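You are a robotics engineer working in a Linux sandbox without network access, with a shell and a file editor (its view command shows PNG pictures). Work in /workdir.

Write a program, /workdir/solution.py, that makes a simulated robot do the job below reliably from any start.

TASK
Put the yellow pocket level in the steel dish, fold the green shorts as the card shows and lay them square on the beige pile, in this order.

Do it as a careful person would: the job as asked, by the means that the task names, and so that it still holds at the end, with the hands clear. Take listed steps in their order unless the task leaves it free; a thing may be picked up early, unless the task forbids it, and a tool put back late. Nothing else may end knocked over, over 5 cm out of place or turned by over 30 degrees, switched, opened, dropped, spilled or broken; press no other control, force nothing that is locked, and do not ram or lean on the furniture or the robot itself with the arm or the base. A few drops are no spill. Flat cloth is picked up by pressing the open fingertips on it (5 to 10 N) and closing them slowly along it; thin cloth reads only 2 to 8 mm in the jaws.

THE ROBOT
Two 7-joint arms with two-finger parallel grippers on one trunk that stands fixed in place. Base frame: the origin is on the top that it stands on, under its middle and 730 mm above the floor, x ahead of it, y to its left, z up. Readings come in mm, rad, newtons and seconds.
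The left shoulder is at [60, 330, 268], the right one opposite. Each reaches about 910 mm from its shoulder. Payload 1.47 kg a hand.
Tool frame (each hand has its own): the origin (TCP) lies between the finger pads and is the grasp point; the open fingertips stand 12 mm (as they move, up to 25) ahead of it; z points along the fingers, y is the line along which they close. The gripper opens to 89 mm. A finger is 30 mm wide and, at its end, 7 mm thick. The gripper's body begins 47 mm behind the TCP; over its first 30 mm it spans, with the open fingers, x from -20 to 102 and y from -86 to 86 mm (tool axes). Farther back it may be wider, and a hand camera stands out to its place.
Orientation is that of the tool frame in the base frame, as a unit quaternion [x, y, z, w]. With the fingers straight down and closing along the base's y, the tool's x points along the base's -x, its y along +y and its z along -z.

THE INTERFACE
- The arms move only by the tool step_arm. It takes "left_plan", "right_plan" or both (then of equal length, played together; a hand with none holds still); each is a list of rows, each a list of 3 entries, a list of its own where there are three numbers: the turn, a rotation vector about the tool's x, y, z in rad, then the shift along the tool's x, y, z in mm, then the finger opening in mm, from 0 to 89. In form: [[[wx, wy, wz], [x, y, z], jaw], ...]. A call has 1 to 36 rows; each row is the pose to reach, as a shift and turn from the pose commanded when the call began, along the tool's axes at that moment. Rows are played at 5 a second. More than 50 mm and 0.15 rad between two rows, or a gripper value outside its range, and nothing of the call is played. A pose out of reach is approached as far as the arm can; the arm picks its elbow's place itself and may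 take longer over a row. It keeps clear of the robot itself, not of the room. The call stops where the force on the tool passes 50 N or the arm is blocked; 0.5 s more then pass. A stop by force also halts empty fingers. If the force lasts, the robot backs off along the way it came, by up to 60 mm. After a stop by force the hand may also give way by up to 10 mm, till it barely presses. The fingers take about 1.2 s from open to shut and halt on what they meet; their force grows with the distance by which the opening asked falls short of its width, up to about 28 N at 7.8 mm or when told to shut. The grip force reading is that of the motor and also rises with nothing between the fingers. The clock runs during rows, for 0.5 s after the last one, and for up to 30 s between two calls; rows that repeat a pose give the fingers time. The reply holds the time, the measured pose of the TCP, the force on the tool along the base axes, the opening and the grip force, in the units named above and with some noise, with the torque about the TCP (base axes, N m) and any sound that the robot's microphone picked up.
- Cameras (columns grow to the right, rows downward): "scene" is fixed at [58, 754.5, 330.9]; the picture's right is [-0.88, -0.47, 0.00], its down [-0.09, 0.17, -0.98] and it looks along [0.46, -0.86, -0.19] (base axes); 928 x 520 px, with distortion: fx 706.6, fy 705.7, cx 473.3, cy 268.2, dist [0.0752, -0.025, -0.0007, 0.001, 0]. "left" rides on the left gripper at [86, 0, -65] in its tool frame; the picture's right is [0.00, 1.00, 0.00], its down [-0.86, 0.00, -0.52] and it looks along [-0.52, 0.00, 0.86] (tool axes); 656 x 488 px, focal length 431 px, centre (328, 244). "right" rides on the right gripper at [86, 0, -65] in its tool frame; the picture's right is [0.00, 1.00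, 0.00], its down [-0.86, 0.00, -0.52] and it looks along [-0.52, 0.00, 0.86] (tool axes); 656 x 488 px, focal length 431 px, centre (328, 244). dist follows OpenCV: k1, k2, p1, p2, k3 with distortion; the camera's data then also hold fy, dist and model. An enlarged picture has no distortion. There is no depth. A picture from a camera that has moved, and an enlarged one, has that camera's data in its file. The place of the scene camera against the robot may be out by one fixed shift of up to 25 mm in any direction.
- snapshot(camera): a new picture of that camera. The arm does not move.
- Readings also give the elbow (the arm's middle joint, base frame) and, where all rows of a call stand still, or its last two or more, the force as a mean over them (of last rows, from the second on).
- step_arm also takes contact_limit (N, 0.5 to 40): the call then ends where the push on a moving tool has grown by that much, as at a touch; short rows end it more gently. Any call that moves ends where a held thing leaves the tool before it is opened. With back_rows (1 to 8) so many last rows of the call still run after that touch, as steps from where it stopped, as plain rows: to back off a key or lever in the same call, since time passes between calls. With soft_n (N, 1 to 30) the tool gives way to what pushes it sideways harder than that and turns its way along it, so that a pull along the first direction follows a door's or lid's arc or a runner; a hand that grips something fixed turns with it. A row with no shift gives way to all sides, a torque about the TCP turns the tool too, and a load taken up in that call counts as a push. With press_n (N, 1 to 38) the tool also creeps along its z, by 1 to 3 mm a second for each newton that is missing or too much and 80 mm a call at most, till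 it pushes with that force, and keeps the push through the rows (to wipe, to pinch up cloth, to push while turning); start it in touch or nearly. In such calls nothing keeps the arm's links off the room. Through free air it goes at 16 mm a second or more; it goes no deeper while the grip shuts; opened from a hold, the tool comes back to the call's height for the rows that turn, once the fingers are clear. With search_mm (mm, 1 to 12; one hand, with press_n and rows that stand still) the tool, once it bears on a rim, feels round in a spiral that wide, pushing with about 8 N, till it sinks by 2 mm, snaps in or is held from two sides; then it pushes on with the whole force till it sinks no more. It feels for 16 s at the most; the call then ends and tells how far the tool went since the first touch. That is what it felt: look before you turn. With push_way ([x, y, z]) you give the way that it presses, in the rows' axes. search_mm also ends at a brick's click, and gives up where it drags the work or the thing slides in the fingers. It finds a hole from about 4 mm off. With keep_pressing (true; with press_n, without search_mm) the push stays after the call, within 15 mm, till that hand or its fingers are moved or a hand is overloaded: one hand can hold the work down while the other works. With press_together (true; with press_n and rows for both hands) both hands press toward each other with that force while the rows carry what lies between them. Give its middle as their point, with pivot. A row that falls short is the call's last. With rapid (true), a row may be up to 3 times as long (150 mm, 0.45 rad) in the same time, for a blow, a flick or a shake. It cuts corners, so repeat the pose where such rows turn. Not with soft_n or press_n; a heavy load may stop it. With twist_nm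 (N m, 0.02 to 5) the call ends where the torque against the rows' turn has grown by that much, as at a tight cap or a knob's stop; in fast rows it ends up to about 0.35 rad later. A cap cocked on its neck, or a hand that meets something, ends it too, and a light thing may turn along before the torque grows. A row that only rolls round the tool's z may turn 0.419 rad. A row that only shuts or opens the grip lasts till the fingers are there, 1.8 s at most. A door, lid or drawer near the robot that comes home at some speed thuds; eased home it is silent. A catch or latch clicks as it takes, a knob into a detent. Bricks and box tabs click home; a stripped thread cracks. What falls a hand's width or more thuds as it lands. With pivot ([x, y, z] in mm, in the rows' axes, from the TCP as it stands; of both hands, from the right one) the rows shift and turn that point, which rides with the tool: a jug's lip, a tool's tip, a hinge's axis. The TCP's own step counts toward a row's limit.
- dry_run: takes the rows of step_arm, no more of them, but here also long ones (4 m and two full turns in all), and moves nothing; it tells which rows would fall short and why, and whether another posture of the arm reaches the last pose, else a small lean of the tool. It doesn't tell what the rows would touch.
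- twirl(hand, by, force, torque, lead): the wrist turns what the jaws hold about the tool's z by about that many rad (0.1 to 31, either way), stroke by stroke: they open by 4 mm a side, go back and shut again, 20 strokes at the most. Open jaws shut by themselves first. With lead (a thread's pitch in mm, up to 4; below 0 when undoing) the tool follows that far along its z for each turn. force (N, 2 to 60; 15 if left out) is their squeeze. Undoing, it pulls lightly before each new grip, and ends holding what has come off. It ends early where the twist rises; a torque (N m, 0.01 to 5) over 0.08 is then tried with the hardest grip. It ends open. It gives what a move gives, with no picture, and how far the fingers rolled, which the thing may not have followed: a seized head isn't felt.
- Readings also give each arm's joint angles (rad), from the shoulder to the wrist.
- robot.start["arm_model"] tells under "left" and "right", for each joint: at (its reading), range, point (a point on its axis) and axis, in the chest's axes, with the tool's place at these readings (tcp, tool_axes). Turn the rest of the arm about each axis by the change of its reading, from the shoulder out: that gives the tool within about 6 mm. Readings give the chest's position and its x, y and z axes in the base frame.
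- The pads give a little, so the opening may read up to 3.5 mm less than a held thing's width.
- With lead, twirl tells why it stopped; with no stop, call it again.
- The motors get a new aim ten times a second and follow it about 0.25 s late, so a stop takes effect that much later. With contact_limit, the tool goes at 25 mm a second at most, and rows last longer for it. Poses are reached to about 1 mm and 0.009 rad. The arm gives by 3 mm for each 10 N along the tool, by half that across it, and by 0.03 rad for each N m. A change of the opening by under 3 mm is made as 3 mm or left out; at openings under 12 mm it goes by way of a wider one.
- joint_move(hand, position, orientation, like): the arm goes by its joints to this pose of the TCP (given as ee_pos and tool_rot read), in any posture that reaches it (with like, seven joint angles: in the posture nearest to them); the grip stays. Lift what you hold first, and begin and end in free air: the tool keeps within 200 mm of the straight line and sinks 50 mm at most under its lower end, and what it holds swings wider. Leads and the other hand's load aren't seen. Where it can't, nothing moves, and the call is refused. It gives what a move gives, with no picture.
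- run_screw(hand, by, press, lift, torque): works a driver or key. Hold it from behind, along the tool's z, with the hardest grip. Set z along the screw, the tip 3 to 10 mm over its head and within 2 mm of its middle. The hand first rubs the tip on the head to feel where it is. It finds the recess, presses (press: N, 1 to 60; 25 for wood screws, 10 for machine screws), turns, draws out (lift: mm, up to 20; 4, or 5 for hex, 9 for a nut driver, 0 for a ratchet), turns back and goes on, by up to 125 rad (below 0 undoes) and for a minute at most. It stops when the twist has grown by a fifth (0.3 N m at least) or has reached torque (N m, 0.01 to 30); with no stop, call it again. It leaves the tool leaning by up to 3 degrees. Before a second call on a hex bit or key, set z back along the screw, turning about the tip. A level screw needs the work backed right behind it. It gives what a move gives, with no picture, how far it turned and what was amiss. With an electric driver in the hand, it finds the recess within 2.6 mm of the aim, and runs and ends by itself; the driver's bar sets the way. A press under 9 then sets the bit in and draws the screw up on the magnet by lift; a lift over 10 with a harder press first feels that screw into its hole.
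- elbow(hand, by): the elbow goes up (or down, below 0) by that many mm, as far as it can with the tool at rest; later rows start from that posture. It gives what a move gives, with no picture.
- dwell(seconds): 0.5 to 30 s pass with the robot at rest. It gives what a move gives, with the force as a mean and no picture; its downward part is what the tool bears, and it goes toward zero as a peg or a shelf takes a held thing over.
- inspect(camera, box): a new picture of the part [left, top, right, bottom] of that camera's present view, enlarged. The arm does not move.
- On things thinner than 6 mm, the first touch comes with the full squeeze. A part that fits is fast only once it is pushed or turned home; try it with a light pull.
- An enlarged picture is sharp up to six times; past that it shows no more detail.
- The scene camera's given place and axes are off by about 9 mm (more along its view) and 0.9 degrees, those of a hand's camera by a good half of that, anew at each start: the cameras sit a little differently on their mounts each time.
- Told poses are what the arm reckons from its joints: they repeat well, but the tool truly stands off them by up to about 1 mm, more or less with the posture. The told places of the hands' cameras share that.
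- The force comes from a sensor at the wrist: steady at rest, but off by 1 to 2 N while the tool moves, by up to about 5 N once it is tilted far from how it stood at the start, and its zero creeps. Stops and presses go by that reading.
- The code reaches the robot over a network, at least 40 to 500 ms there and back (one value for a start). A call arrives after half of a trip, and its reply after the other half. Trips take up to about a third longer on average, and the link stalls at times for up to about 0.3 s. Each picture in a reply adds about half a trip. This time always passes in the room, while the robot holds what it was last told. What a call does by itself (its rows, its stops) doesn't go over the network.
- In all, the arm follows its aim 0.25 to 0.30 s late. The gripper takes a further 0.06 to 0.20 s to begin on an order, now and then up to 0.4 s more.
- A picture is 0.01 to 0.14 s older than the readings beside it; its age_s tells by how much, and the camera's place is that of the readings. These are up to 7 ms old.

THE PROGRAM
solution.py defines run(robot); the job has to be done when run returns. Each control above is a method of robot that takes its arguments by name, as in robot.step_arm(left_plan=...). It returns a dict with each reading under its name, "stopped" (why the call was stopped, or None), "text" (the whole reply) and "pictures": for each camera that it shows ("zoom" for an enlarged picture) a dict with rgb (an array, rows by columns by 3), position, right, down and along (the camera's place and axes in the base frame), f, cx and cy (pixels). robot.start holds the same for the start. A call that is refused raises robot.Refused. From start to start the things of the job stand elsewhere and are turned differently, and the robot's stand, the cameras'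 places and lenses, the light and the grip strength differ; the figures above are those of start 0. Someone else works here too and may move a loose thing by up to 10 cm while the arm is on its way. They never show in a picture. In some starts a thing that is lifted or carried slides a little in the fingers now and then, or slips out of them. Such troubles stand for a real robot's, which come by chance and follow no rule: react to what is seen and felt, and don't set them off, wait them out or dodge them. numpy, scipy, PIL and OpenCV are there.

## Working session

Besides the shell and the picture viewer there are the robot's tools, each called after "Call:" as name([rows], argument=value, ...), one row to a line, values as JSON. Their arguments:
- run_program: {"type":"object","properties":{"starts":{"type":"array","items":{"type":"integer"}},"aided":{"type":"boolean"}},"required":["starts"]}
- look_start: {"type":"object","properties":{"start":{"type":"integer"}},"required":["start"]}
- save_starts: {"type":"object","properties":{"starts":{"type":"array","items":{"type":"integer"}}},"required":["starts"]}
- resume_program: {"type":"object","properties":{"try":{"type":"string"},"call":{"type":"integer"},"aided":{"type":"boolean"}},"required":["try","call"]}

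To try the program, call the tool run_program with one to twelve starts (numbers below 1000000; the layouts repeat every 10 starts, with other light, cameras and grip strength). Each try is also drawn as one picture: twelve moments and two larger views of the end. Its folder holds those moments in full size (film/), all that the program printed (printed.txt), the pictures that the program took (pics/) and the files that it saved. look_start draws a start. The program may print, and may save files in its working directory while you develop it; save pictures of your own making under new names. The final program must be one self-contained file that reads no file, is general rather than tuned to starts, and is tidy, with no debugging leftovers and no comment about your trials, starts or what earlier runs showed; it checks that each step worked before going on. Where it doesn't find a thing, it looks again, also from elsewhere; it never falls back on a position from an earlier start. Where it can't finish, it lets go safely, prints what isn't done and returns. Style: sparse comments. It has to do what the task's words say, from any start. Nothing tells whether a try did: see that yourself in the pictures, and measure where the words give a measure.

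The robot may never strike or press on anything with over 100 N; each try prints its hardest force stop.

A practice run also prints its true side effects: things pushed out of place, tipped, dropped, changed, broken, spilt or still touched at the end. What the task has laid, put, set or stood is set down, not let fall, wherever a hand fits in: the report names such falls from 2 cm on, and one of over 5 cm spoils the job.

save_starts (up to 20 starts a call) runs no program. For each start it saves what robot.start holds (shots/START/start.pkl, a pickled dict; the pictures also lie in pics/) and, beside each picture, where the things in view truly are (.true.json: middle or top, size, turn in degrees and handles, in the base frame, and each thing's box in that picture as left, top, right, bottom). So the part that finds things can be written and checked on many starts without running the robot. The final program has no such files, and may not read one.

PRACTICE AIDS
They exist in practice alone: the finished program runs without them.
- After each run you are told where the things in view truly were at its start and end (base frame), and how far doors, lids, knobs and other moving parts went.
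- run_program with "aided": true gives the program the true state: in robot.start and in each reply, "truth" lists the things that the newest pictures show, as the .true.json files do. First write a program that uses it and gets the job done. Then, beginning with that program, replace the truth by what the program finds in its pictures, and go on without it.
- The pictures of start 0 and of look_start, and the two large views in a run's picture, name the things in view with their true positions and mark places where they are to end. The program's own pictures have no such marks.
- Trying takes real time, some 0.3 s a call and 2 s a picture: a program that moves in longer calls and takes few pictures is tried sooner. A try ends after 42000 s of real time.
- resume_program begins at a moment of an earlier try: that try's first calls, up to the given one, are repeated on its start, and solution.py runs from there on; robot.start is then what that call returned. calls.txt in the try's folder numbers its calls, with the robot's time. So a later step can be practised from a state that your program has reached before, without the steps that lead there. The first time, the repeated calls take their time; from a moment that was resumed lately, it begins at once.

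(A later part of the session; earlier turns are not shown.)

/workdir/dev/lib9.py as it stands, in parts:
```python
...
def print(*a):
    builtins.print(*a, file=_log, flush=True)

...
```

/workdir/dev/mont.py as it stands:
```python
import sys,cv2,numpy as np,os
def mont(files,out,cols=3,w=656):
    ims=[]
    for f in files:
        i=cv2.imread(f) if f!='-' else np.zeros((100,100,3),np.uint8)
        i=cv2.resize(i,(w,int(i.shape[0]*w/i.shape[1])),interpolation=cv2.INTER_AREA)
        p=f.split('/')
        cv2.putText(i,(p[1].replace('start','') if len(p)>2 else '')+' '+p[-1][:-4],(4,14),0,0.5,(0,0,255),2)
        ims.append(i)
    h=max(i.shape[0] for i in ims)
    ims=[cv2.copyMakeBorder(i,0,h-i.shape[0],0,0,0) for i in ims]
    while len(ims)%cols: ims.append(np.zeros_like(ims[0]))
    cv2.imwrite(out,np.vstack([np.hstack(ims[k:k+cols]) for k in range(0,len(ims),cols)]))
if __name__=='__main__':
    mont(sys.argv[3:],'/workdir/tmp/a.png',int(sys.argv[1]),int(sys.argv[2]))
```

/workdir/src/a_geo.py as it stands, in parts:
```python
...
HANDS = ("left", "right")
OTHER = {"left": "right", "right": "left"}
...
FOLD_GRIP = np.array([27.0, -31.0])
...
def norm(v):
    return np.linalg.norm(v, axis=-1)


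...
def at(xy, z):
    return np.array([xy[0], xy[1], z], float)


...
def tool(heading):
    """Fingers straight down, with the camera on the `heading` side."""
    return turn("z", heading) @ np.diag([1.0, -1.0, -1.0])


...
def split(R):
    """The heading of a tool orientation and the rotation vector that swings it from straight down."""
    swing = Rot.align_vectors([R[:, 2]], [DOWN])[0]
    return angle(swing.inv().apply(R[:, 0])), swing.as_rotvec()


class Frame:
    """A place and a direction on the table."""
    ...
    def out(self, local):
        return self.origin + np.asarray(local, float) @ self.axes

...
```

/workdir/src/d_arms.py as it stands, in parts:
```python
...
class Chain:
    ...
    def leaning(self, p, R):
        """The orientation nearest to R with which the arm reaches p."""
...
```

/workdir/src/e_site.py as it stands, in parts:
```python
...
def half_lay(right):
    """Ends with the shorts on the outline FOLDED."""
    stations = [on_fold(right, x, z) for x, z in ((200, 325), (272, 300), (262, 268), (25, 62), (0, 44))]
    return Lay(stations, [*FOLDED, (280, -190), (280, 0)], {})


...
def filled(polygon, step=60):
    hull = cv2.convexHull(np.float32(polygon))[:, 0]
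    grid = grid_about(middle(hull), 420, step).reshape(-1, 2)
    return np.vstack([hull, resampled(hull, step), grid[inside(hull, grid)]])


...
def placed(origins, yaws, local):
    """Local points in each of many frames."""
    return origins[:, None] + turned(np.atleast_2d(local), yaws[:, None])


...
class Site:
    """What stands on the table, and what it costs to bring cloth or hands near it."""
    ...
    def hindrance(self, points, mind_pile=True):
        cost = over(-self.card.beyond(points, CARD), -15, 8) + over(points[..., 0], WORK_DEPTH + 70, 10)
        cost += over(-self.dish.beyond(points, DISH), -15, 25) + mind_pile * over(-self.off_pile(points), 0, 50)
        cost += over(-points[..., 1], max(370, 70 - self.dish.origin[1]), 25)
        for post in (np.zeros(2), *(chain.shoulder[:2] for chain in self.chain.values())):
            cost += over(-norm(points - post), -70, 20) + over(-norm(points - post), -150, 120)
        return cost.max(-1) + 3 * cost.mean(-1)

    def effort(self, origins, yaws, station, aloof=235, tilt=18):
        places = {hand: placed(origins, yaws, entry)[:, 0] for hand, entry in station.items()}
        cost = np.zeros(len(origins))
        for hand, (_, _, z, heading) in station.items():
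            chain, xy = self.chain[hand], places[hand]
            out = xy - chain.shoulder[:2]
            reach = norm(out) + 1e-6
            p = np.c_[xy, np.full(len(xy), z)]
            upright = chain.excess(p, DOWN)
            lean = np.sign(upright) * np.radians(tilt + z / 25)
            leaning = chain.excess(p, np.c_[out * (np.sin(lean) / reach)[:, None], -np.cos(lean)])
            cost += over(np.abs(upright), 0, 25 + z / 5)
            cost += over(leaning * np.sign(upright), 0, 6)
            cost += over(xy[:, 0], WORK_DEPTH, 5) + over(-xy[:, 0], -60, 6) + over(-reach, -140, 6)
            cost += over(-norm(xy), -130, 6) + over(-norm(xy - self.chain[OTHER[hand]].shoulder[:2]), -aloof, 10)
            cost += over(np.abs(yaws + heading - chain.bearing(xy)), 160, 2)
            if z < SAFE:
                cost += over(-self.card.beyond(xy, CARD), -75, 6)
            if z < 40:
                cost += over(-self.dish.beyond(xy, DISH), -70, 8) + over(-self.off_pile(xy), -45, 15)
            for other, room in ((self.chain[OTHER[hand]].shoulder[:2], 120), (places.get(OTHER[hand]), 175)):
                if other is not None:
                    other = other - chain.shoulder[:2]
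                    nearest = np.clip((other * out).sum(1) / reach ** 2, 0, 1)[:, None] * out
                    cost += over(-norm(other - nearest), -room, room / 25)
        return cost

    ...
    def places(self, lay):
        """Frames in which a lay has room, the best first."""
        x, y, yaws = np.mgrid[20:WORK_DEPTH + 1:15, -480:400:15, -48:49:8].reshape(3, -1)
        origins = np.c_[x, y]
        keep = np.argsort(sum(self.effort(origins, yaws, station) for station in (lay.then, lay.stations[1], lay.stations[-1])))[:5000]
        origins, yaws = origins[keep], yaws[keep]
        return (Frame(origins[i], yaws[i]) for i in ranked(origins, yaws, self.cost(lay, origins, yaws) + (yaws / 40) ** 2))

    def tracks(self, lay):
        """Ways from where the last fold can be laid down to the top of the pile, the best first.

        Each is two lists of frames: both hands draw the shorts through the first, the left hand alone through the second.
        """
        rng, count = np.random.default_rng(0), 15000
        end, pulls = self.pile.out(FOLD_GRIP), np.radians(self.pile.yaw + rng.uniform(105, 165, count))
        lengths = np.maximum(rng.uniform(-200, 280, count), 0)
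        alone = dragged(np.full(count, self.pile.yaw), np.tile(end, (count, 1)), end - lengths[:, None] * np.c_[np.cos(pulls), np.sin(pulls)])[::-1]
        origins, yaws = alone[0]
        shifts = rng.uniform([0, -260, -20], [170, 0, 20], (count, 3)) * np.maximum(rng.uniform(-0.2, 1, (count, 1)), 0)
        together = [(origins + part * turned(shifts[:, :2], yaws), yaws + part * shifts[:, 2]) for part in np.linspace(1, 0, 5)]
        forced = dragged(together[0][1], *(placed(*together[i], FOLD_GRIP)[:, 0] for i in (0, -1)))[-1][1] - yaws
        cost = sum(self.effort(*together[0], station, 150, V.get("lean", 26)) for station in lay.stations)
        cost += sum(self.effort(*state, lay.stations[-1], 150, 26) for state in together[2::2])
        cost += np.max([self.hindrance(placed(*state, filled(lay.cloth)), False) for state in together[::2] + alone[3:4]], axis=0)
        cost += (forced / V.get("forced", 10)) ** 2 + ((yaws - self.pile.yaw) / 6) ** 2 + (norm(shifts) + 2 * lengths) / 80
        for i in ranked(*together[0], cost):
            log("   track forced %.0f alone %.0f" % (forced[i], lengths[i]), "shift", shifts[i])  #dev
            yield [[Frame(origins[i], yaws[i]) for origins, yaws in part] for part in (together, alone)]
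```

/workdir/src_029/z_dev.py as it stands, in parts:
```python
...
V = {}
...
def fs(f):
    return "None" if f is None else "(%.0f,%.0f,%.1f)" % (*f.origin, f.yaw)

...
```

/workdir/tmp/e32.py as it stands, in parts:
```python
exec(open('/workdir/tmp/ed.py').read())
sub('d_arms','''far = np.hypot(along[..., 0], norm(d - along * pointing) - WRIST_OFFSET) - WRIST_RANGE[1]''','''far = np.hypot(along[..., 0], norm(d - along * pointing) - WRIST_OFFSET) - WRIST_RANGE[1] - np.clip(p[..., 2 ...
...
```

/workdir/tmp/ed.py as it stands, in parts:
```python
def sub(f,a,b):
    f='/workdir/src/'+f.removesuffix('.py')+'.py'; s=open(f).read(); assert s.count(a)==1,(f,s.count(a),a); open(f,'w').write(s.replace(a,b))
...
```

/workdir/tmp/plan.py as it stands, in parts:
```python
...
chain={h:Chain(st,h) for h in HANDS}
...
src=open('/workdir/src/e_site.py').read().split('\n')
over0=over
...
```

```bash
cd /workdir; cat > tmp/plan4.py <<'E'
exec(open('/workdir/tmp/plan.py').read().split('rows=[]')[0])
def parts(fn):
    global over
    rec={}
    def over(v,l,s):
        r=over0(v,l,s); key=(sys._getframe(1).f_lineno,l,s); rec[key]=rec.get(key,0)+float(np.max(r)); return r
    t=fn(); over=over0
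    return '%.1f '%t[0]+str(['%.0f %s (%s,%s)'%(v,src[k[0]-1].strip()[8:34],k[1],k[2]) for k,v in rec.items() if v>1.5])
for k in range(10):
    site=Site(chain,*[Frame(*f) for f in sites[k]]); right=np.array([-7,-205.]); lay=half_lay(right); f=site.pile
    print('L',k,fs(f),'right final',f.out(FOLD_GRIP+right).round(), 'left',f.out(FOLD_GRIP).round())
    for st in lay.stations:
        lean=[np.degrees(norm(split(chain[h].leaning(at(f.out(st[h][:2]),st[h][2]),tool(90)))[1])) for h in HANDS]
        print('    ',np.round(lean),parts(lambda: site.effort(f.origin[None],np.array([f.yaw]),st,150,36)))
    print('    cloth',parts(lambda: site.hindrance(placed(f.origin[None],np.array([f.yaw]),filled(lay.cloth)),False)))
E
python3 tmp/plan4.py
```

```text
L 0 (226,415,-4.2) right final [228. 179.] left [250. 383.]
     [0. 0.] 0.0 []
     [0. 1.] 0.0 []
     [0. 0.] 0.0 []
     [0. 0.] 0.0 []
     [3. 0.] 0.1 []
    cloth 0.0 ['7 over(-self.dish.beyond(poi (0,50)']
L 1 (127,766,-5.4) right final [125. 529.] left [151. 733.]
     [ 0. 56.] 121.3 ['5 over(np.abs(upright), 0, 2 (0,96.4)', '7 over(leaning * np.sign(upr (0,6)', '110 over(-norm(other - nearest (-175,7.0)']
     [ 0. 62.] 86.5 ['6 over(np.abs(upright), 0, 2 (0,91.4)', '23 over(leaning * np.sign(upr (0,6)', '58 over(-norm(other - nearest (-175,7.0)']
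     [ 0. 58.] 83.1 ['6 over(np.abs(upright), 0, 2 (0,85.0)', '14 over(leaning * np.sign(upr (0,6)', '63 over(-norm(other - nearest (-175,7.0)']
     [ 0. 46.] 553.3 ['13 over(np.abs(upright), 0, 2 (0,43.8)', '4 over(leaning * np.sign(upr (0,6)', '115 over(-norm(other - nearest (-120,4.8)', '421 over(-norm(other - nearest (-175,7.0)']
     [ 0. 49.] 734.7 ['15 over(np.abs(upright), 0, 2 (0,40.2)', '8 over(leaning * np.sign(upr (0,6)', '216 over(-norm(other - nearest (-120,4.8)', '496 over(-norm(other - nearest (-175,7.0)']
    cloth 0.0 ['7 over(-self.dish.beyond(poi (0,50)']
L 2 (232,678,-14.0) right final [194. 444.] left [251. 641.]
     [ 0. 32.] 41.6 ['2 over(np.abs(upright), 0, 2 (0,96.4)', '40 over(-norm(other - nearest (-175,7.0)']
     [ 0. 34.] 18.9 ['3 over(np.abs(upright), 0, 2 (0,91.4)', '16 over(-norm(other - nearest (-175,7.0)']
     [ 0. 30.] 21.0 ['2 over(np.abs(upright), 0, 2 (0,85.0)', '19 over(-norm(other - nearest (-175,7.0)']
     [ 0. 19.] 239.3 ['3 over(np.abs(upright), 0, 2 (0,43.8)', '236 over(-norm(other - nearest (-175,7.0)']
     [ 0. 20.] 300.4 ['4 over(np.abs(upright), 0, 2 (0,40.2)', '2 over(-norm(other - nearest (-120,4.8)', '294 over(-norm(other - nearest (-175,7.0)']
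    cloth 0.0 ['7 over(-self.dish.beyond(poi (0,50)']
L 3 (247,678,-7.2) right final [237. 441.] left [270. 644.]
     [ 0. 42.] 19.8 ['3 over(np.abs(upright), 0, 2 (0,96.4)', '16 over(-norm(other - nearest (-175,7.0)']
     [ 0. 47.] 9.9 ['4 over(np.abs(upright), 0, 2 (0,91.4)', '6 over(-norm(other - nearest (-175,7.0)']
     [ 0. 43.] 10.8 ['4 over(np.abs(upright), 0, 2 (0,85.0)', '7 over(-norm(other - nearest (-175,7.0)']
     [ 0. 22.] 131.0 ['4 over(np.abs(upright), 0, 2 (0,43.8)', '127 over(-norm(other - nearest (-175,7.0)']
     [ 0. 21.] 167.8 ['4 over(np.abs(upright), 0, 2 (0,40.2)', '163 over(-norm(other - nearest (-175,7.0)']
    cloth 0.4 ['7 over(-self.dish.beyond(poi (0,50)']
L 4 (27,680,23.7) right final [140. 472.] left [ 64. 662.]
     [ 0. 62.] 101.5 ['7 over(np.abs(upright), 0, 2 (0,96.4)', '79 over(leaning * np.sign(upr (0,6)', '15 over(-norm(other - nearest (-175,7.0)']
     [ 0. 62.] 274.0 ['10 over(np.abs(upright), 0, 2 (0,91.4)', '260 over(leaning * np.sign(upr (0,6)', '4 over(-norm(other - nearest (-175,7.0)']
     [ 0. 62.] 224.8 ['10 over(np.abs(upright), 0, 2 (0,85.0)', '209 over(leaning * np.sign(upr (0,6)', '5 over(-norm(other - nearest (-175,7.0)']
     [ 0. 29.] 213.1 ['7 over(np.abs(upright), 0, 2 (0,43.8)', '61 over(-norm(other - nearest (-120,4.8)', '146 over(-norm(other - nearest (-175,7.0)']
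     [ 0. 25.] 328.6 ['6 over(np.abs(upright), 0, 2 (0,40.2)', '130 over(-norm(other - nearest (-120,4.8)', '192 over(-norm(other - nearest (-175,7.0)']
    cloth 0.1 ['7 over(-self.dish.beyond(poi (0,50)']
L 5 (183,658,16.8) right final [270. 438.] left [218. 636.]
     [ 0. 62.] 80.7 ['7 over(np.abs(upright), 0, 2 (0,96.4)', '74 over(leaning * np.sign(upr (0,6)']
     [ 0. 62.] 271.5 ['10 over(np.abs(upright), 0, 2 (0,91.4)', '261 over(leaning * np.sign(upr (0,6)']
     [ 0. 62.] 219.7 ['10 over(np.abs(upright), 0, 2 (0,85.0)', '209 over(leaning * np.sign(upr (0,6)']
     [ 0. 26.] 24.0 ['6 over(np.abs(upright), 0, 2 (0,43.8)', '18 over(-norm(other - nearest (-175,7.0)']
     [ 0. 23.] 33.6 ['5 over(np.abs(upright), 0, 2 (0,40.2)', '29 over(-norm(other - nearest (-175,7.0)']
    cloth 0.0 ['7 over(-self.dish.beyond(poi (0,50)']
L 6 (81,766,-8.0) right final [ 68. 529.] left [103. 731.]
     [ 0. 48.] 189.0 ['4 over(np.abs(upright), 0, 2 (0,96.4)', '185 over(-norm(other - nearest (-175,7.0)']
     [ 0. 49.] 105.0 ['5 over(np.abs(upright), 0, 2 (0,91.4)', '100 over(-norm(other - nearest (-175,7.0)']
     [ 0. 45.] 114.3 ['5 over(np.abs(upright), 0, 2 (0,85.0)', '110 over(-norm(other - nearest (-175,7.0)']
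     [ 0. 43.] 1022.9 ['12 over(np.abs(upright), 0, 2 (0,43.8)', '392 over(-norm(other - nearest (-120,4.8)', '618 over(-norm(other - nearest (-175,7.0)']
     [ 0. 47.] 1116.6 ['14 over(np.abs(upright), 0, 2 (0,40.2)', '6 over(leaning * np.sign(upr (0,6)', '566 over(-norm(other - nearest (-120,4.8)', '531 over(-norm(other - nearest (-175,7.0)']
    cloth 0.0 ['7 over(-self.dish.beyond(poi (0,50)']
L 7 (190,669,-3.9) right final [193. 433.] left [214. 637.]
     [ 0. 38.] 22.8 ['3 over(np.abs(upright), 0, 2 (0,96.4)', '20 over(-norm(other - nearest (-175,7.0)']
     [ 0. 43.] 10.2 ['4 over(np.abs(upright), 0, 2 (0,91.4)', '6 over(-norm(other - nearest (-175,7.0)']
     [ 0. 39.] 11.3 ['4 over(np.abs(upright), 0, 2 (0,85.0)', '8 over(-norm(other - nearest (-175,7.0)']
     [ 0. 17.] 167.1 ['3 over(np.abs(upright), 0, 2 (0,43.8)', '164 over(-norm(other - nearest (-175,7.0)']
     [ 0. 16.] 217.5 ['3 over(np.abs(upright), 0, 2 (0,40.2)', '2 over(-norm(other - nearest (-120,4.8)', '213 over(-norm(other - nearest (-175,7.0)']
    cloth 0.0 ['7 over(-self.dish.beyond(poi (0,50)']
L 8 (239,473,0.4) right final [261. 237.] left [266. 442.]
     [ 0. 11.] 0.3 []
     [ 0. 18.] 0.7 []
     [ 0. 14.] 0.5 []
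     [0. 0.] 0.0 []
     [0. 0.] 0.0 []
    cloth 0.0 ['7 over(-self.dish.beyond(poi (0,50)']
L 9 (148,636,9.9) right final [208. 407.] left [180. 610.]
     [ 0. 44.] 6.1 ['4 over(np.abs(upright), 0, 2 (0,96.4)', '2 over(-norm(other - nearest (-175,7.0)']
     [ 0. 57.] 14.5 ['6 over(np.abs(upright), 0, 2 (0,91.4)', '9 over(leaning * np.sign(upr (0,6)']
     [ 0. 51.] 7.4 ['5 over(np.abs(upright), 0, 2 (0,85.0)', '2 over(leaning * np.sign(upr (0,6)']
     [ 0. 13.] 69.8 ['2 over(np.abs(upright), 0, 2 (0,43.8)', '68 over(-norm(other - nearest (-175,7.0)']
     [ 0. 11.] 98.8 ['97 over(-norm(other - nearest (-175,7.0)']
    cloth 0.0 ['7 over(-self.dish.beyond(poi (0,50)']
```

```bash
cd /workdir; ls runs | tail -8; cat runs/031_*/log.txt | cut -c1-260 | head -60; tail -60 solution.py
```

```text
029_start146
029_start147
029_start148
029_start149
029_start153
029_start154
030_start9
031_start0
variant {}
   q ('l', [-10, -20, 2, 117, 1, 83, 82]) ('r', [50, 34, 4, 50, -2, 92, -37])
CASE 260 240 10 0 dry True
   True | l err 2 lean 0 F[-0. -0. -0.] q[-15, -3, -5, 102, 0, 82, 80] elbow [94, 344, 563] | r err 1 lean 32 F[-0.  0. -1.] q[50, 43, 6, 50, -5, 56, -46] elbow [209, -145, 448] t=13.3
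   True | l err 2 lean 3 F[ 0.  0. -0.] q[-26, -43, -12, 178, -11, 48, 73] elbow [-92, 270, 517] | r err 1 lean 0 F[-0.  0. -0.] q[65, 35, 6, 94, -5, 51, -27] elbow [143, -135, 477] t=16.4
   q ('l', [-10, -20, 2, 117, 1, 83, 81]) ('r', [50, 34, 4, 50, -3, 92, -37])
CASE 230 290 5 0 dry True
   True | l err 2 lean 0 F[-0. -0. -0.] q[-16, -3, -8, 102, 0, 82, 71] elbow [94, 347, 563] | r err 1 lean 33 F[-0.  0. -1.] q[54, 44, 3, 48, -2, 55, -39] elbow [199, -134, 443] t=23.7
   True | l err 1 lean 0 F[-0.  0.  0.] q[-33, -39, -20, 176, -19, 43, 60] elbow [-71, 267, 528] | r err 1 lean 0 F[-0.  0.  0.] q[70, 43, 6, 81, -5, 56, -18] elbow [135, -103, 446] t=27.6
   !! refused jump left [430. 380. 350.]
   q ('l', [-8, -21, 1, 117, 0, 83, 83]) ('r', [50, 34, 5, 50, -3, 92, -37])
CASE 215 340 0 0 dry True
   True | l err 1 lean 1 F[-0.  0.  0.] q[-14, 0, -12, 98, 1, 82, 63] elbow [109, 354, 561] | r err 1 lean 36 F[-0.  0. -1.] q[56, 45, 3, 48, -2, 52, -32] elbow [195, -125, 437] t=36.5
   True | l err 2 lean 0 F[ 0. -0.  0.] q[-33, -26, -26, 168, -19, 37, 48] elbow [-26, 302, 551] | r err 1 lean 0 F[-0.  0.  0.] q[74, 54, 5, 61, -4, 65, -11] elbow [129, -70, 396] t=40.4
   !! refused jump left [430. 380. 350.]
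   q ('l', [-10, -20, 2, 117, 1, 83, 81]) ('r', [49, 34, 5, 50, -3, 92, -37])
CASE 200 415 -4 0 dry True
   True | l err 1 lean 0 F[ 0. -0.  0.] q[-18, 5, -15, 93, 1, 82, 53] elbow [127, 366, 556] | r err 2 lean 47 F[-0. -0. -2.] q[59, 49, 3, 49, -3, 36, -25] elbow [189, -111, 423] t=50.3
   True | l err 1 lean 0 F[-0. -0.  1.] q[3, -27, -70, 155, -40, 42, 53] elbow [-54, 385, 537] | r err 3 lean 12 F[ 0.  0. -0.] q[78, 62, 4, 50, -4, 56, -5] elbow [117, -52, 359] t=54.3
   !! refused jump left [430. 380. 350.]
   q ('l', [-8, -20, 0, 117, 0, 83, 82]) ('r', [49, 34, 5, 50, -3, 92, -37])
CASE 195 430 -14 0 dry True
   True | l err 1 lean 0 F[-0. -0.  0.] q[-13, 5, -15, 92, 1, 83, 48] elbow [133, 361, 555] | r err 2 lean 37 F[ 0.  0. -1.] q[59, 45, 2, 48, -2, 49, -15] elbow [185, -119, 437] t=65.7
   True | l err 1 lean 0 F[0. 0. 0.] q[1, -13, -62, 152, -19, 35, 32] elbow [20, 377, 559] | r err 2 lean 16 F[ 0. -0. -0.] q[73, 65, 15, 48, -17, 53, 10] elbow [131, -52, 348] t=69.8
   !! refused jump left [430. 380. 350.]
   q ('l', [-8, -21, 0, 117, 0, 83, 82]) ('r', [52, 34, 1, 50, -1, 92, -38])
CASE 232 425 -8 0 dry True
   True | l err 1 lean 0 F[0. 0. 0.] q[-16, 13, -15, 83, 3, 85, 51] elbow [167, 375, 542] | r err 1 lean 49 F[-0.  0. -1.] q[57, 49, 2, 49, -3, 33, -23] elbow [197, -113, 419] t=80.3
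   True | l err 2 lean 0 F[ 0. -0.  0.] q[-23, -6, -34, 151, -6, 34, 30] elbow [59, 362, 564] | r err 1 lean 16 F[ 0.  0. -0.] q[76, 63, 3, 50, -4, 51, -3] elbow [128, -53, 354] t=83.8
   !! refused jump left [430. 380. 350.]
   q ('l', [-8, -20, 0, 117, 0, 83, 82]) ('r', [51, 34, 2, 50, -1, 92, -37])
   ?? right hand would fall short: row 3, 4, 5, 6 (row 3: the arm is stretched; short by 72.0 mm and 0.122 rad; another posture of the arm reaches the last pose)
CASE 279 417 17 0 dry False
   !! None right hand out of reach, approached as far as the arm can: row 9 (row 9: the arm is stretched; short by 20.0 mm and 0.017 rad)
   False | l err 89 lean 0 F[ 0. -0.  0.] q[-22, -2, -19, 97, -1, 85, 65] elbow [92, 362, 562] | r err 106 lean 50 F[ 0.  0. -2.] q[61, 62, 5, 24, -6, 44, -41] elbow [195, -81, 360] t=94.3
   !! None right hand out of reach, approached as far as the arm can: row 35 (row 35: the arm is stretched; short by 3.0 mm and 0.017 rad)
   False | l err 341 lean 0 F[ 0. -0. -0.] q[-23, 7, -20, 93, 2, 81, 63] elbow [129, 378, 553] | r err 337 lean 73 F[ 0.  0. -2.] q[60, 76, 3, 21, -3, 10, -45] elbow [205, -71, 289] t=102.1
    eye = np.array([330., c[1] - 470, 190])
    along = unit(at(c, 50) - eye); top = unit([0, 0, 1] - along * along[2])
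    R = np.array([top, np.cross(along, top), along]).T @ turn("y", CAMERA_TILT)
    return eye - R @ CAMERA_AT, R

def experiments(job, frame, outline, grip):
    site, A = job.site, job.arms
    z = PILE_TOP + 12
    glance(job)
    def pose(spot, h, heading, jaw, toward=90, tilt=0):
        R = swung(tool(frame.yaw + heading), way(frame.yaw + toward), tilt)
        return {"left": (at(frame.out(spot), PILE_TOP + h) - fingertips(jaw) * R[:, 2], R, jaw)}
    for kind in V.get("after", ""):
        job.hover({"left": Grip(frame.out([200, -100]), frame.yaw, 20)}, 140)
        if kind == "w":
            h = V.get("wh", 18)
            log("SWEEP", h)
            A.go(pose([240, -25], 70, 0, 16, 90, 20)); A.go(pose([240, -25], h, 0, 16, 90, 20), pose([240, -120], h, 0, 16, 90, 20), step=18)
            note(job, "mid")
            A.go(pose([238, -225], h, 0, 16, 90, 20), pose([238, -225], 70, 0, 16, 90, 20), step=18); glance(job)
        if kind == "p":
            for spot, heading, jaw in (([243, -165], 0, 30), ([12, -210], 0, 60), ([14, -70], 0, 70), ([246, -40], 0, 40)):
                log("PAT", spot)
                A.go(pose(spot, 70, heading, jaw)); A.go(pose(spot, 25, heading, jaw), pose(spot, V.get("ph", 12), heading, jaw), hold=2)
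                note(job, "pat"); A.go(pose(spot, 70, heading, jaw)); glance(job)
        frame, outline = job.folded_pose(frame, z)

def setup(robot):
    V.update(variant(robot))
    log("variant", V)
    if GHOST:
        Arms.holds = lambda self, hand: self.jaw[hand] == 0
    inner = Job.fold
    def fold(self):
        try: return inner(self)
        except (Trouble, robot.Refused) as e: log("END", e); raise
        except Exception: log(traceback.format_exc()); raise
    Job.fold = fold

VARIANT = {(68.0, -730.6, 360.7, 461.6, -33.5, 257.0): {'deep': 62, 'after': 'wp'}, (444.6, -128.1, 284.8, 396.7, 238.9, 313.8): {'deep': 75, 'after': 'pw', 'winset': 32}, (457.7, -202.8, 268.1, 361.2, 151.7, 332.8): {'deep': 50, 'after': 'wp'}, (418.7, -195.2, 268.2, 372.9, 119.2, 314.4): {'deep': 62, 'rel': 'tilt', 'after': 'pw', 'winset': 32}, (355.8, -163.5, 363.2, 410.2, 214.5, 271.1): {'deep': 62, 'high': 90, 'after': 'wp'}, (416.2, -201.1, 259.5, 351.4, 172.3, 334.5): {'deep': 75, 'rel': 'tilt', 'h': 14, 'after': 'pw'}, (442.4, -136.2, 284.9, 412.1, 210.1, 312.9): {'deep': 62, 'h': 8, 'after': 'wp', 'winset': 32}, (418.5, -197.1, 272.3, 444.8, 128.0, 290.0): {'deep': 50, 'rel': 'tilt', 'after': 'pw'}, (401.0, -408.4, 301.4, 501.6, -11.7, 320.2): {'deep': 62, 'tilt': 25, 'iron': 21, 'after': 'wp', 'winset': 32}, (395.1, -241.0, 340.7, 450.8, 104.6, 264.5): {'deep': 75, 'high': 90, 'after': 'pw'}, (434.5, -160.1, 268.9, 369.3, 128.9, 359.1): {'deep': 62, 'h': 14, 'after': 'wp', 'wh': 14}, (378.2, -104.3, 326.4, 397.2, 237.1, 310.3): {'deep': 55, 'high': 90, 'rel': 'tilt', 'after': 'pw', 'winset': 32}}
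def variant(robot):
    p = np.r_[robot.start['right_ee_pos'], robot.start['left_ee_pos']]
    k = min(VARIANT, key=lambda k: np.linalg.norm(p - k))
    return VARIANT[k] if np.linalg.norm(p - k) < 3 else {}

def run(robot):
    setup(robot)
    job = Job(robot); A = job.arms
    start = {"left": (np.array([430., 380, 350]), tool(90), 10), "right": (np.array([450., 170, 350]), tool(90), 10)}
    for x, y, yaw, lean in ((260, 240, 10, 0), (230, 290, 5, 0), (215, 340, 0, 0), (200, 415, -4, 0), (195, 430, -14, 0), (232, 425, -8, 0), (279, 417, 17, 0), (200, 290, 0, 20), (190, 460, 20, 0), (200, 415, -4, 40), (180, 240, 5, 0)):
        job.travel(start)
        f = Frame(np.array([x, y]) - Frame((0, 0), yaw).out([27, -235]), yaw)
        lay = half_lay((27, -235))
        goals = [{h: (at(f.out(s[:2]), s[2] + 32), swung(tool(yaw + 90), way(yaw + 100), lean if h == "right" else 0)) for h, s in st.items()} for st in lay.stations]
        log("CASE", x, y, yaw, lean, "dry", A.reaches(*goals))
        for part in (goals[:2], goals[2:]):
            ok = A.go(*part, step=40, hold=1)
            log("  ", ok, *["| %s err %.0f lean %.0f F%s q%s elbow %s" % (h[0], norm(A.measured(h)[0] - part[-1][h][0]), np.degrees(norm(split(A.measured(h)[1])[1])), A.force(h).round(), np.degrees(A.last[h + "_joint angles"]).round().astype(int).tolist(), np.round(A.last[h + "_elbow"]).astype(int).tolist()) for h in HANDS], "t=%.1f" % A.last["time_s"])
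        if (x, y) in ((200, 415), (215, 340)): robot.snapshot(camera="scene")
        A.go(goals[0], step=48)
```

```bash
cd /workdir; cat > tmp/e1.py <<'E'
exec(open('/workdir/tmp/ed.py').read())
sub('e_site','''    def effort(self, origins, yaws, station, aloof=235, tilt=18):
''','''    def effort(self, origins, yaws, station, tight=False):
        aloof, apart, tilt = (150, 1, V.get("lean", 32)) if tight else (235, 175, 18)
''')
sub('e_site','(places.get(OTHER[hand]), 175)):','(places.get(OTHER[hand]), apart)):')
sub('e_site','cost += over(-norm(other - nearest), -room, room / 25)','cost += over(-norm(other - nearest), -room, 6)')
sub('e_site','station, 150, V.get("lean", 26))','station, True)')
sub('e_site','lay.stations[-1], 150, 26)','lay.stations[-1], True)')
E
cat tmp/ed.py; python3 tmp/e1.py; python3 tmp/plan3.py 0123456789 "[dict(lean=32,forced=10),dict(lean=22,forced=14)]"
```

```text
def sub(f,a,b):
    f='/workdir/src/'+f.removesuffix('.py')+'.py'; s=open(f).read(); assert s.count(a)==1,(f,s.count(a),a); open(f,'w').write(s.replace(a,b))
def block(f,start,end,new):
    f='/workdir/src/'+f.removesuffix('.py')+'.py'; s=open(f).read(); assert s.count(start)==1,(f,start); i=s.index(start); j=s.index(end,i+1) if end else len(s); open(f,'w').write(s[:i]+new+s[j:])
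{'lean': 32, 'forced': 10}
L 0cost 0.3    track forced 0 alone 4 shift [ 0. -0.  0.] offset [ 4. -1.] yaws [-5. -5. -4.] lean [1. 0. 0.] right end [231. 178.] 1.7s
L 1cost 13.9    track forced -14 alone 127 shift [  12.9 -141.4   -0.9] offset [  75. -262.] yaws [ 5.  6. -5.] lean [20. 15. 10.] right end [193. 405.] 1.6s
L 2cost 4.6    track forced -7 alone 65 shift [ 10.8 -46.1  -3.2] offset [  44. -103.] yaws [-14. -11. -14.] lean [15. 11.  5.] right end [222. 379.] 1.6s
L 3cost 9.8    track forced -14 alone 16 shift [ 22.2 -95.5  -6.7] offset [  28. -111.] yaws [-13.  -6.  -7.] lean [18. 14. 17.] right end [245. 424.] 1.6s
L 4cost 18.6    track forced -26 alone 78 shift [   1.3 -146.7  -14.1] offset [  53. -207.] yaws [10. 24. 24.] lean [28. 23. 19.] right end [212. 438.] 1.4s
L 5cost 17.6    track forced -26 alone 0 shift [  16.9 -115.8  -19.5] offset [  17. -116.] yaws [-3. 17. 17.] lean [26. 22. 23.] right end [270. 438.] 1.5s
L 6cost 10.4    track forced 0 alone 245 shift [ 0. -0. -0.] offset [ 142. -200.] yaws [-2. -2. -8.] lean [22. 18.  0.] right end [206. 311.] 1.6s
L 7cost 5.8    track forced -12 alone 60 shift [ 18.6 -58.   -7.8] offset [  58. -104.] yaws [-11.  -4.  -4.] lean [17. 13.  7.] right end [230. 384.] 1.5s
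L 8cost 0.9    track forced -7 alone 0 shift [ 0.8 -1.  -5.7] offset [ 1. -1.] yaws [-5.  0.  0.] lean [10.  6.  0.] right end [261. 237.] 1.7s
L 9cost 7.7    track forced -15 alone 0 shift [  58.5 -106.7  -13.9] offset [  59. -107.] yaws [-4. 10. 10.] lean [21. 17. 11.] right end [208. 407.] 1.8s
{'lean': 22, 'forced': 14}
L 0cost 0.3    track forced 0 alone 4 shift [ 0. -0.  0.] offset [ 4. -1.] yaws [-5. -5. -4.] lean [1. 0. 0.] right end [231. 178.] 1.6s
L 1cost 12.9    track forced -14 alone 127 shift [  12.9 -141.4   -0.9] offset [  75. -262.] yaws [ 5.  6. -5.] lean [20. 15. 10.] right end [193. 405.] 1.6s
L 2cost 4.3    track forced -10 alone 53 shift [ 17.5 -91.2  -1.6] offset [  52. -133.] yaws [-15. -13. -14.] lean [9. 5. 9.] right end [219. 395.] 1.5s
L 3cost 8.5    track forced -18 alone 28 shift [  26.6 -123.9  -10.3] offset [  39. -150.] yaws [-15.  -5.  -7.] lean [ 9.  5. 15.] right end [251. 413.] 1.5s
L 4cost 15.2    track forced -26 alone 78 shift [   1.3 -146.7  -14.1] offset [  53. -207.] yaws [10. 24. 24.] lean [28. 23. 19.] right end [212. 438.] 1.7s
L 5cost 13.6    track forced -29 alone 0 shift [   6.4 -158.9  -18.5] offset [   6. -159.] yaws [-2. 17. 17.] lean [20. 16. 23.] right end [270. 438.] 1.7s
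L 6cost 10.4    track forced 0 alone 245 shift [ 0. -0. -0.] offset [ 142. -200.] yaws [-2. -2. -8.] lean [22. 18.  0.] right end [206. 311.] 1.5s
L 7cost 5.0    track forced -13 alone 84 shift [ 10.9 -80.1  -5.9] offset [  66. -143.] yaws [-9. -4. -4.] lean [13.  9.  3.] right end [245. 366.] 1.7s
L 8cost 0.7    track forced -8 alone 0 shift [ 1.7 -7.4 -7. ] offset [ 2. -7.] yaws [-7.  0.  0.] lean [8. 3. 0.] right end [261. 237.] 1.8s
L 9cost 6.1    track forced -18 alone 0 shift [  55.5 -126.5  -14.9] offset [  56. -126.] yaws [-5. 10. 10.] lean [16. 12. 11.] right end [208. 407.] 1.6s
```

View /workdir/tmp/a.png

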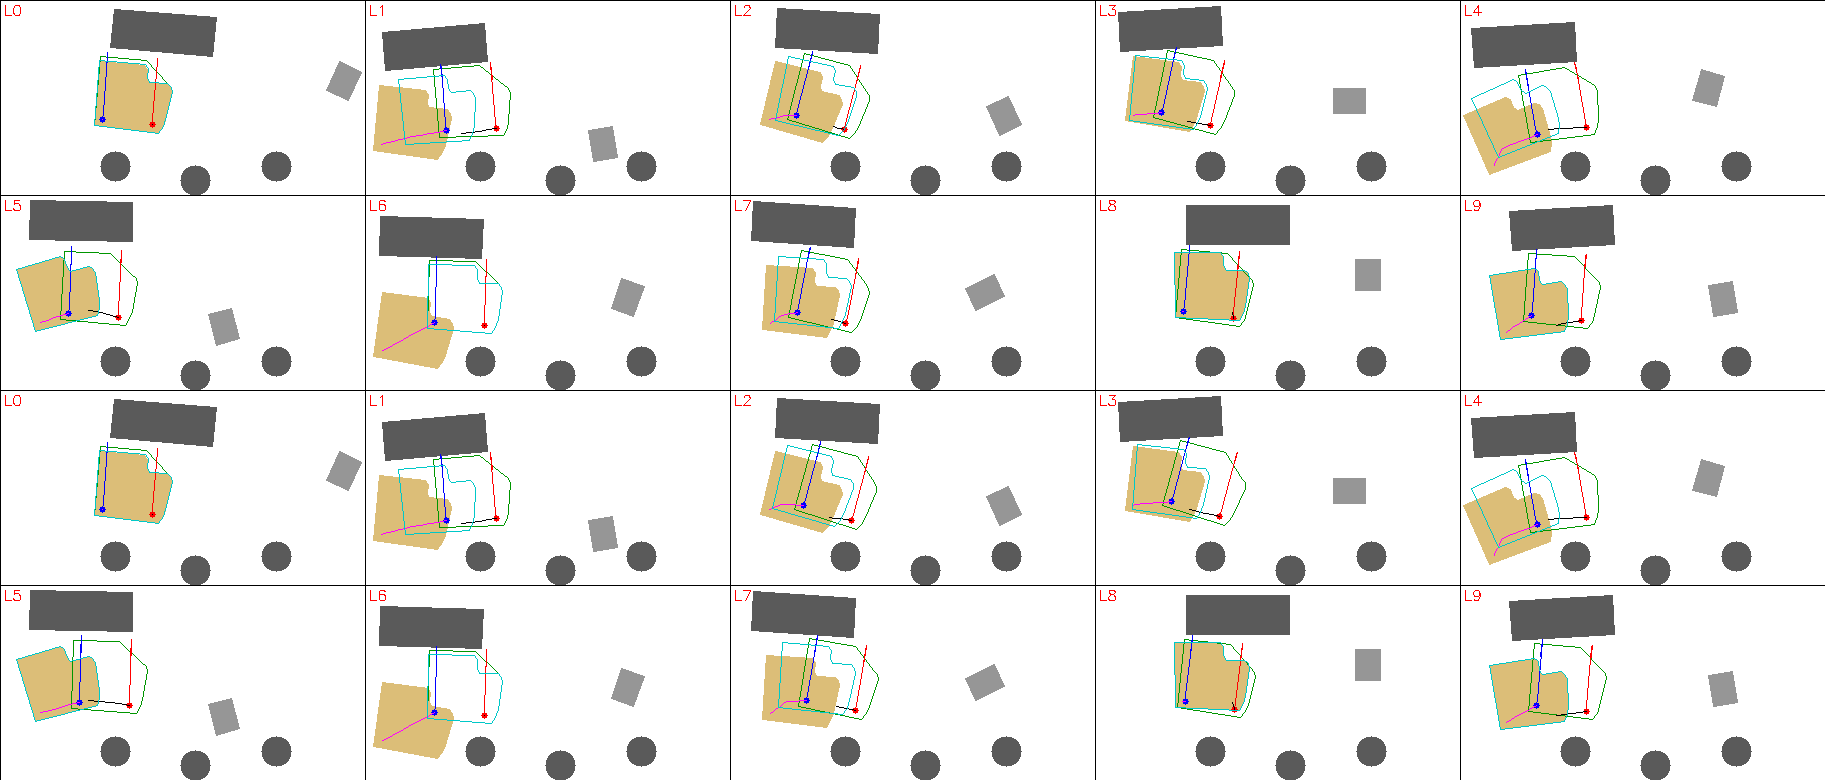

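```bash
cd /workdir; cat > tmp/e1.py <<'E'
exec(open('/workdir/tmp/ed.py').read())
sub('e_site','''        aloof, apart, tilt = (150, 1, V.get("lean", 32)) if tight else (235, 175, 18)
''','''        aloof, apart, tilt, care = (150, 0, V.get("lean", 36), 0.08) if tight else (235, 175, 18, 1)
''')
sub('e_site','cost += over(np.abs(upright), 0, 25 + z / 5)','cost += care * over(np.abs(upright), 0, 25 + z / 5)')
sub('e_site','(norm(shifts) + 2 * lengths) / 80','(norm(shifts) + 2 * lengths) / 60')
E
python3 tmp/e1.py; python3 tmp/plan3.py 0123456789 "[dict(lean=36,forced=10),dict(lean=20,forced=14)]" | cut -c1-200
```

```text
{'lean': 36, 'forced': 10}
L 0cost 0.0    track forced 0 alone 0 shift [ 0. -0. -0.] offset [0. 0.] yaws [-4. -4. -4.] lean [1. 0. 0.] right end [228. 179.] 1.6s
L 1cost 7.7    track forced 0 alone 129 shift [ 0. -0. -0.] offset [  50. -122.] yaws [ 3.  3. -5.] lean [45. 41. 10.] right end [198. 406.] 1.5s
L 2cost 1.9    track forced 0 alone 14 shift [ 0. -0. -0.] offset [  7. -13.] yaws [-13. -13. -14.] lean [32. 29. 16.] right end [201. 430.] 1.4s
L 3cost 2.7    track forced -3 alone 0 shift [  3.2 -19.1  -1.1] offset [  3. -19.] yaws [-8. -7. -7.] lean [40. 37. 21.] right end [237. 441.] 1.5s
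L 4cost 8.3    track forced -17 alone 73 shift [  0.5 -67.3  -9.5] offset [  48. -123.] yaws [15. 24. 24.] lean [47. 42. 19.] right end [207. 441.] 1.5s
L 5cost 5.0    track forced -14 alone 0 shift [ 45.5 -52.  -14.9] offset [ 46. -52.] yaws [ 2. 17. 17.] lean [50. 46. 23.] right end [270. 438.] 1.6s
L 6cost 10.0    track forced 0 alone 245 shift [ 0. -0. -0.] offset [ 142. -200.] yaws [-2. -2. -8.] lean [22. 18.  0.] right end [206. 311.] 1.7s
L 7cost 1.9    track forced -0 alone 11 shift [ 1.1 -1.5 -0.4] offset [  7. -11.] yaws [-4. -4. -4.] lean [41. 37. 15.] right end [200. 423.] 1.6s
L 8cost 0.1    track forced 0 alone 0 shift [ 0. -0. -0.] offset [0. 0.] yaws [0. 0. 0.] lean [18. 14.  0.] right end [261. 237.] 1.6s
L 9cost 1.6    track forced -3 alone 0 shift [ 1.8 -4.6 -2.4] offset [ 2. -5.] yaws [ 7. 10. 10.] lean [49. 45. 11.] right end [208. 407.] 1.8s
{'lean': 20, 'forced': 14}
L 0cost 0.0    track forced 0 alone 0 shift [ 0. -0. -0.] offset [0. 0.] yaws [-4. -4. -4.] lean [1. 0. 0.] right end [228. 179.] 1.5s
L 1cost 9.8    track forced -9 alone 121 shift [  4.8 -97.6   1.3] offset [  70. -206.] yaws [ 2.  1. -5.] lean [26. 22. 13.] right end [195. 416.] 1.5s
L 2cost 1.9    track forced 0 alone 14 shift [ 0. -0. -0.] offset [  7. -13.] yaws [-13. -13. -14.] lean [32. 29. 16.] right end [201. 430.] 1.6s
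L 3cost 2.6    track forced -7 alone 0 shift [  8.3 -38.6  -3.2] offset [  8. -39.] yaws [-10.  -7.  -7.] lean [33. 30. 21.] right end [237. 441.] 1.5s
L 4cost 8.7    track forced -24 alone 65 shift [  12.7 -109.   -15.9] offset [  44. -169.] yaws [12. 28. 24.] lean [34. 30. 17.] right end [201. 434.] 1.6s
L 5cost 5.2    track forced -22 alone 0 shift [ 27.4 -90.4 -18.4] offset [ 27. -90.] yaws [-2. 17. 17.] lean [33. 29. 23.] right end [270. 438.] 1.7s
L 6cost 10.0    track forced 0 alone 245 shift [ 0. -0. -0.] offset [ 142. -200.] yaws [-2. -2. -8.] lean [22. 18.  0.] right end [206. 311.] 1.9s
L 7cost 2.0    track forced -4 alone 11 shift [ 17.  -17.4  -3.5] offset [ 24. -26.] yaws [-7. -4. -4.] lean [33. 30. 15.] right end [200. 423.] 1.6s
L 8cost 0.1    track forced 0 alone 0 shift [ 0. -0. -0.] offset [0. 0.] yaws [0. 0. 0.] lean [18. 14.  0.] right end [261. 237.] 1.7s
L 9cost 2.3    track forced -10 alone 0 shift [ 26.3 -54.   -7.9] offset [ 26. -54.] yaws [ 2. 10. 10.] lean [33. 29. 11.] right end [208. 407.] 1.6s
```

```bash
cd /workdir; python3 dev/mont.py 6 300 runs/029_start141/k*.png; ls runs/029_start141/k*; cp tmp/a.png tmp/b.png; grep -h "leg on leg\|^spread" runs/029_*/log.txt runs/026_*/log.txt | cut -c1-200
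```

```text
runs/029_start141/k01A.png
runs/029_start141/k02T.png
runs/029_start141/k03B.png
runs/029_start141/k04T.png
runs/029_start141/k05B.png
runs/029_start141/k06H.png
runs/029_start141/k07C.png
runs/029_start141/k08C.png
runs/029_start141/k09C.png
runs/029_start141/k10C.png
runs/029_start141/k11D.png
runs/029_start141/k12F.png
runs/029_start141/k13F.png
runs/029_start141/k14A.png
spread (486,-364,-47.7) area 193668 widths [216.  243.1 214.9 279.1] hems [-434.   32. -446.  -24.]
leg on leg (628,-220,-49.4) length 473 width 261 area 112072 [-184.8   -2.2 -239.6   -0.  -260.7   -1.9 -276.9   -5.3]
spread (617,22,2.3) area 150710 widths [258.3 105.1 252.4  45.5] hems None
spread (609,-8,0.6) area 158918 widths [265.2 114.2 235.3  55.9] hems None
spread (628,9,-4.8) area 172331 widths [185.9 235.3 200.6 250.4] hems [-434.  -10. -412.  -48.]
leg on leg (606,247,10.3) length 527 width 263 area 122439 [-168.3    2.4 -256.4   -2.7 -262.7    2.2 -248.8   63.6]
spread (585,-45,-6.9) area 221238 widths [248.1 283.5 272.6 308.8] hems [-456.   70. -462.  -18.]
leg on leg (601,-191,-47.5) length 480 width 254 area 113634 [-208.2   -1.3 -238.4   -0.5 -254.3    3.9 -261.7   10.7]
spread (576,-103,-5.0) area 197632 widths [243.9 250.3 240.7 269.7] hems [-426.    2. -406.  -26.]
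leg on leg (596,252,-0.7) length 483 width 253 area 112008 [-193.3   -2.7 -240.3    1.3 -253.3   -0.2 -262.2   -3.2]
spread (572,81,8.4) area 198512 widths [275.1 239.  290.7 252.2] hems [-432.  -18. -406.  -52.]
leg on leg (591,240,-3.1) length 470 width 272 area 114318 [-188.9   -2.1 -245.1    1.2 -271.5   -5.  -287.1  -12.9]
spread (538,-297,-29.3) area 198214 widths [251.6 254.5 236.4 278.8] hems [-436.   30. -438.  -16.]
leg on leg (635,-207,-47.7) length 479 width 258 area 114777 [-194.3    0.2 -240.1    0.6 -258.2   -0.9 -272.8   -4.9]
spread (582,-83,-6.1) area 220123 widths [258.4 269.3 277.  298.3] hems [-450.   46. -448.  -24.]
leg on leg (627,-212,-51.2) length 471 width 266 area 111892 [-190.3    0.8 -243.7   -0.5 -266.    -1.5 -273.7  -11.9]
spread (586,15,1.0) area 188849 widths [246.9 201.1 271.5 217.2] hems [-460.   40. -454.  -16.]
leg on leg (611,182,-9.8) length 499 width 262 area 116341 [-188.1    1.6 -239.1    0.6 -262.    -1.6 -283.5  -12.6]
spread (517,-354,-41.1) area 163532 widths [202.8 205.3 211.8 193.3] hems [-416.   22. -444.  -40.]
spread (517,-367,-38.5) area 190823 widths [212.1 259.6 210.8 281. ] hems [-454.   42. -458.  -40.]
spread (618,17,-0.4) area 161347 widths [183.8 196.3 193.3 219.5] hems [-432.   60. -442.  -16.]
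spread (612,15,-4.7) area 161646 widths [197.  189.8 213.8 200.1] hems [-430.   38. -422.  -46.]
spread (620,21,-1.1) area 181613 widths [272.2 182.9 305.7 196.3] hems [-426.   32. -418.  -56.]
spread (575,-62,-5.4) area 217276 widths [256.8 266.3 279.  287.9] hems [-456.   32. -460.  -40.]
leg on leg (627,-211,-51.0) length 491 width 268 area 117665 [-192.3   -1.3 -242.2    0.6 -267.9   -2.  -279.    -6.5]
spread (600,-12,-1.7) area 185845 widths [201.  238.6 221.7 255.7] hems [-446.   -6. -436.  -68.]
leg on leg (611,-14,-51.3) length 484 width 276 area 116993 [-184.4   -1.2 -246.8   -0.5 -275.7   -1.6 -296.3  -14.7]
spread (593,-36,-1.9) area 129302 widths [ 92.7 272.   38.3 291.6] hems None
spread (587,-23,-4.6) area 138479 widths [ 42.8 252.8  10.6 255.6] hems None
spread (572,-90,-9.3) area 177077 widths [244.2 185.8 244.7 197.8] hems [-442.   14. -434.  -38.]
spread (583,-99,-10.2) area 177232 widths [250.4 191.7 253.2 199.7] hems [-438.   24. -436.  -36.]
spread (590,-90,-7.1) area 177774 widths [248.7 195.2 255.2 202.7] hems [-436.   28. -432.  -38.]
spread (578,-6,-1.1) area 208697 widths [245.2 248.3 261.5 270. ] hems [-454.   18. -456.  -30.]
spread (619,30,1.3) area 188691 widths [203.5 239.6 211.3 259.7] hems [-450.    8. -448.  -42.]
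leg on leg (608,-19,-53.5) length 473 width 287 area 119777 [-187.2   -1.6 -250.9   -0.1 -287.2   -4.5 -313.1  -22.6]
spread (550,-295,-33.1) area 199636 widths [251.4 255.7 244.2 278.7] hems [-444.   52. -430.  -38.]
leg on leg (624,-199,-50.9) length 482 width 257 area 110292 [-175.1    0.2 -237.     1.1 -257.3   -3.7 -269.3  -17.4]
spread (591,64,11.3) area 209418 widths [264.4 246.5 267.  272.7] hems [-456.   18. -456.  -46.]
leg on leg (615,-23,-56.3) length 474 width 290 area 119821 [-201.7   -3.3 -264.9    1.5 -290.3   -6.5 -307.   -43.8]
spread (585,42,9.2) area 81888 widths [ 36.7 241.2   0.    0. ] hems None
spread (586,88,9.8) area 86981 widths [109.8 205.2   0.    0. ] hems None
spread (613,16,1.4) area 205076 widths [238.3 254.8 258.8 281. ] hems [-432.   36. -442.  -14.]
leg on leg (611,248,-4.5) length 474 width 283 area 117364 [-191.3   -0.2 -252.5    2.1 -282.9   -3.7 -302.6  -31.3]
spread (576,-53,-9.1) area 181682 widths [198.1 240.2 206.5 264.7] hems [-442.   10. -438.  -64.]
spread (586,-58,-9.5) area 178743 widths [195.4 247.8 194.9 273.3] hems [-440.   18. -432.  -64.]
spread (581,-50,-8.4) area 180024 widths [194.1 252.  190.6 277.6] hems [-430.   20. -426.  -56.]
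spread (581,-43,-8.1) area 180059 widths [193.4 252.7 187.5 275.7] hems [-426.   16. -422.  -52.]
spread (587,-66,-9.0) area 178654 widths [194.  252.6 188.8 275.7] hems [-426.   16. -422.  -50.]
spread (587,-49,-9.4) area 181333 widths [199.8 250.9 193.1 273.3] hems [-428.   12. -422.  -54.]
spread (585,-54,-9.2) area 182222 widths [202.9 251.3 202.7 271.9] hems [-426.   10. -416.  -62.]
spread (589,-53,-7.3) area 182979 widths [203.6 253.6 199.8 278.9] hems [-426.   16. -420.  -58.]
spread (584,-54,-8.2) area 180714 widths [204.  250.2 204.8 271.9] hems [-424.   10. -412.  -64.]
spread (586,-53,-7.1) area 181547 widths [202.3 253.2 199.1 277.2] hems [-424.   16. -416.  -58.]
```

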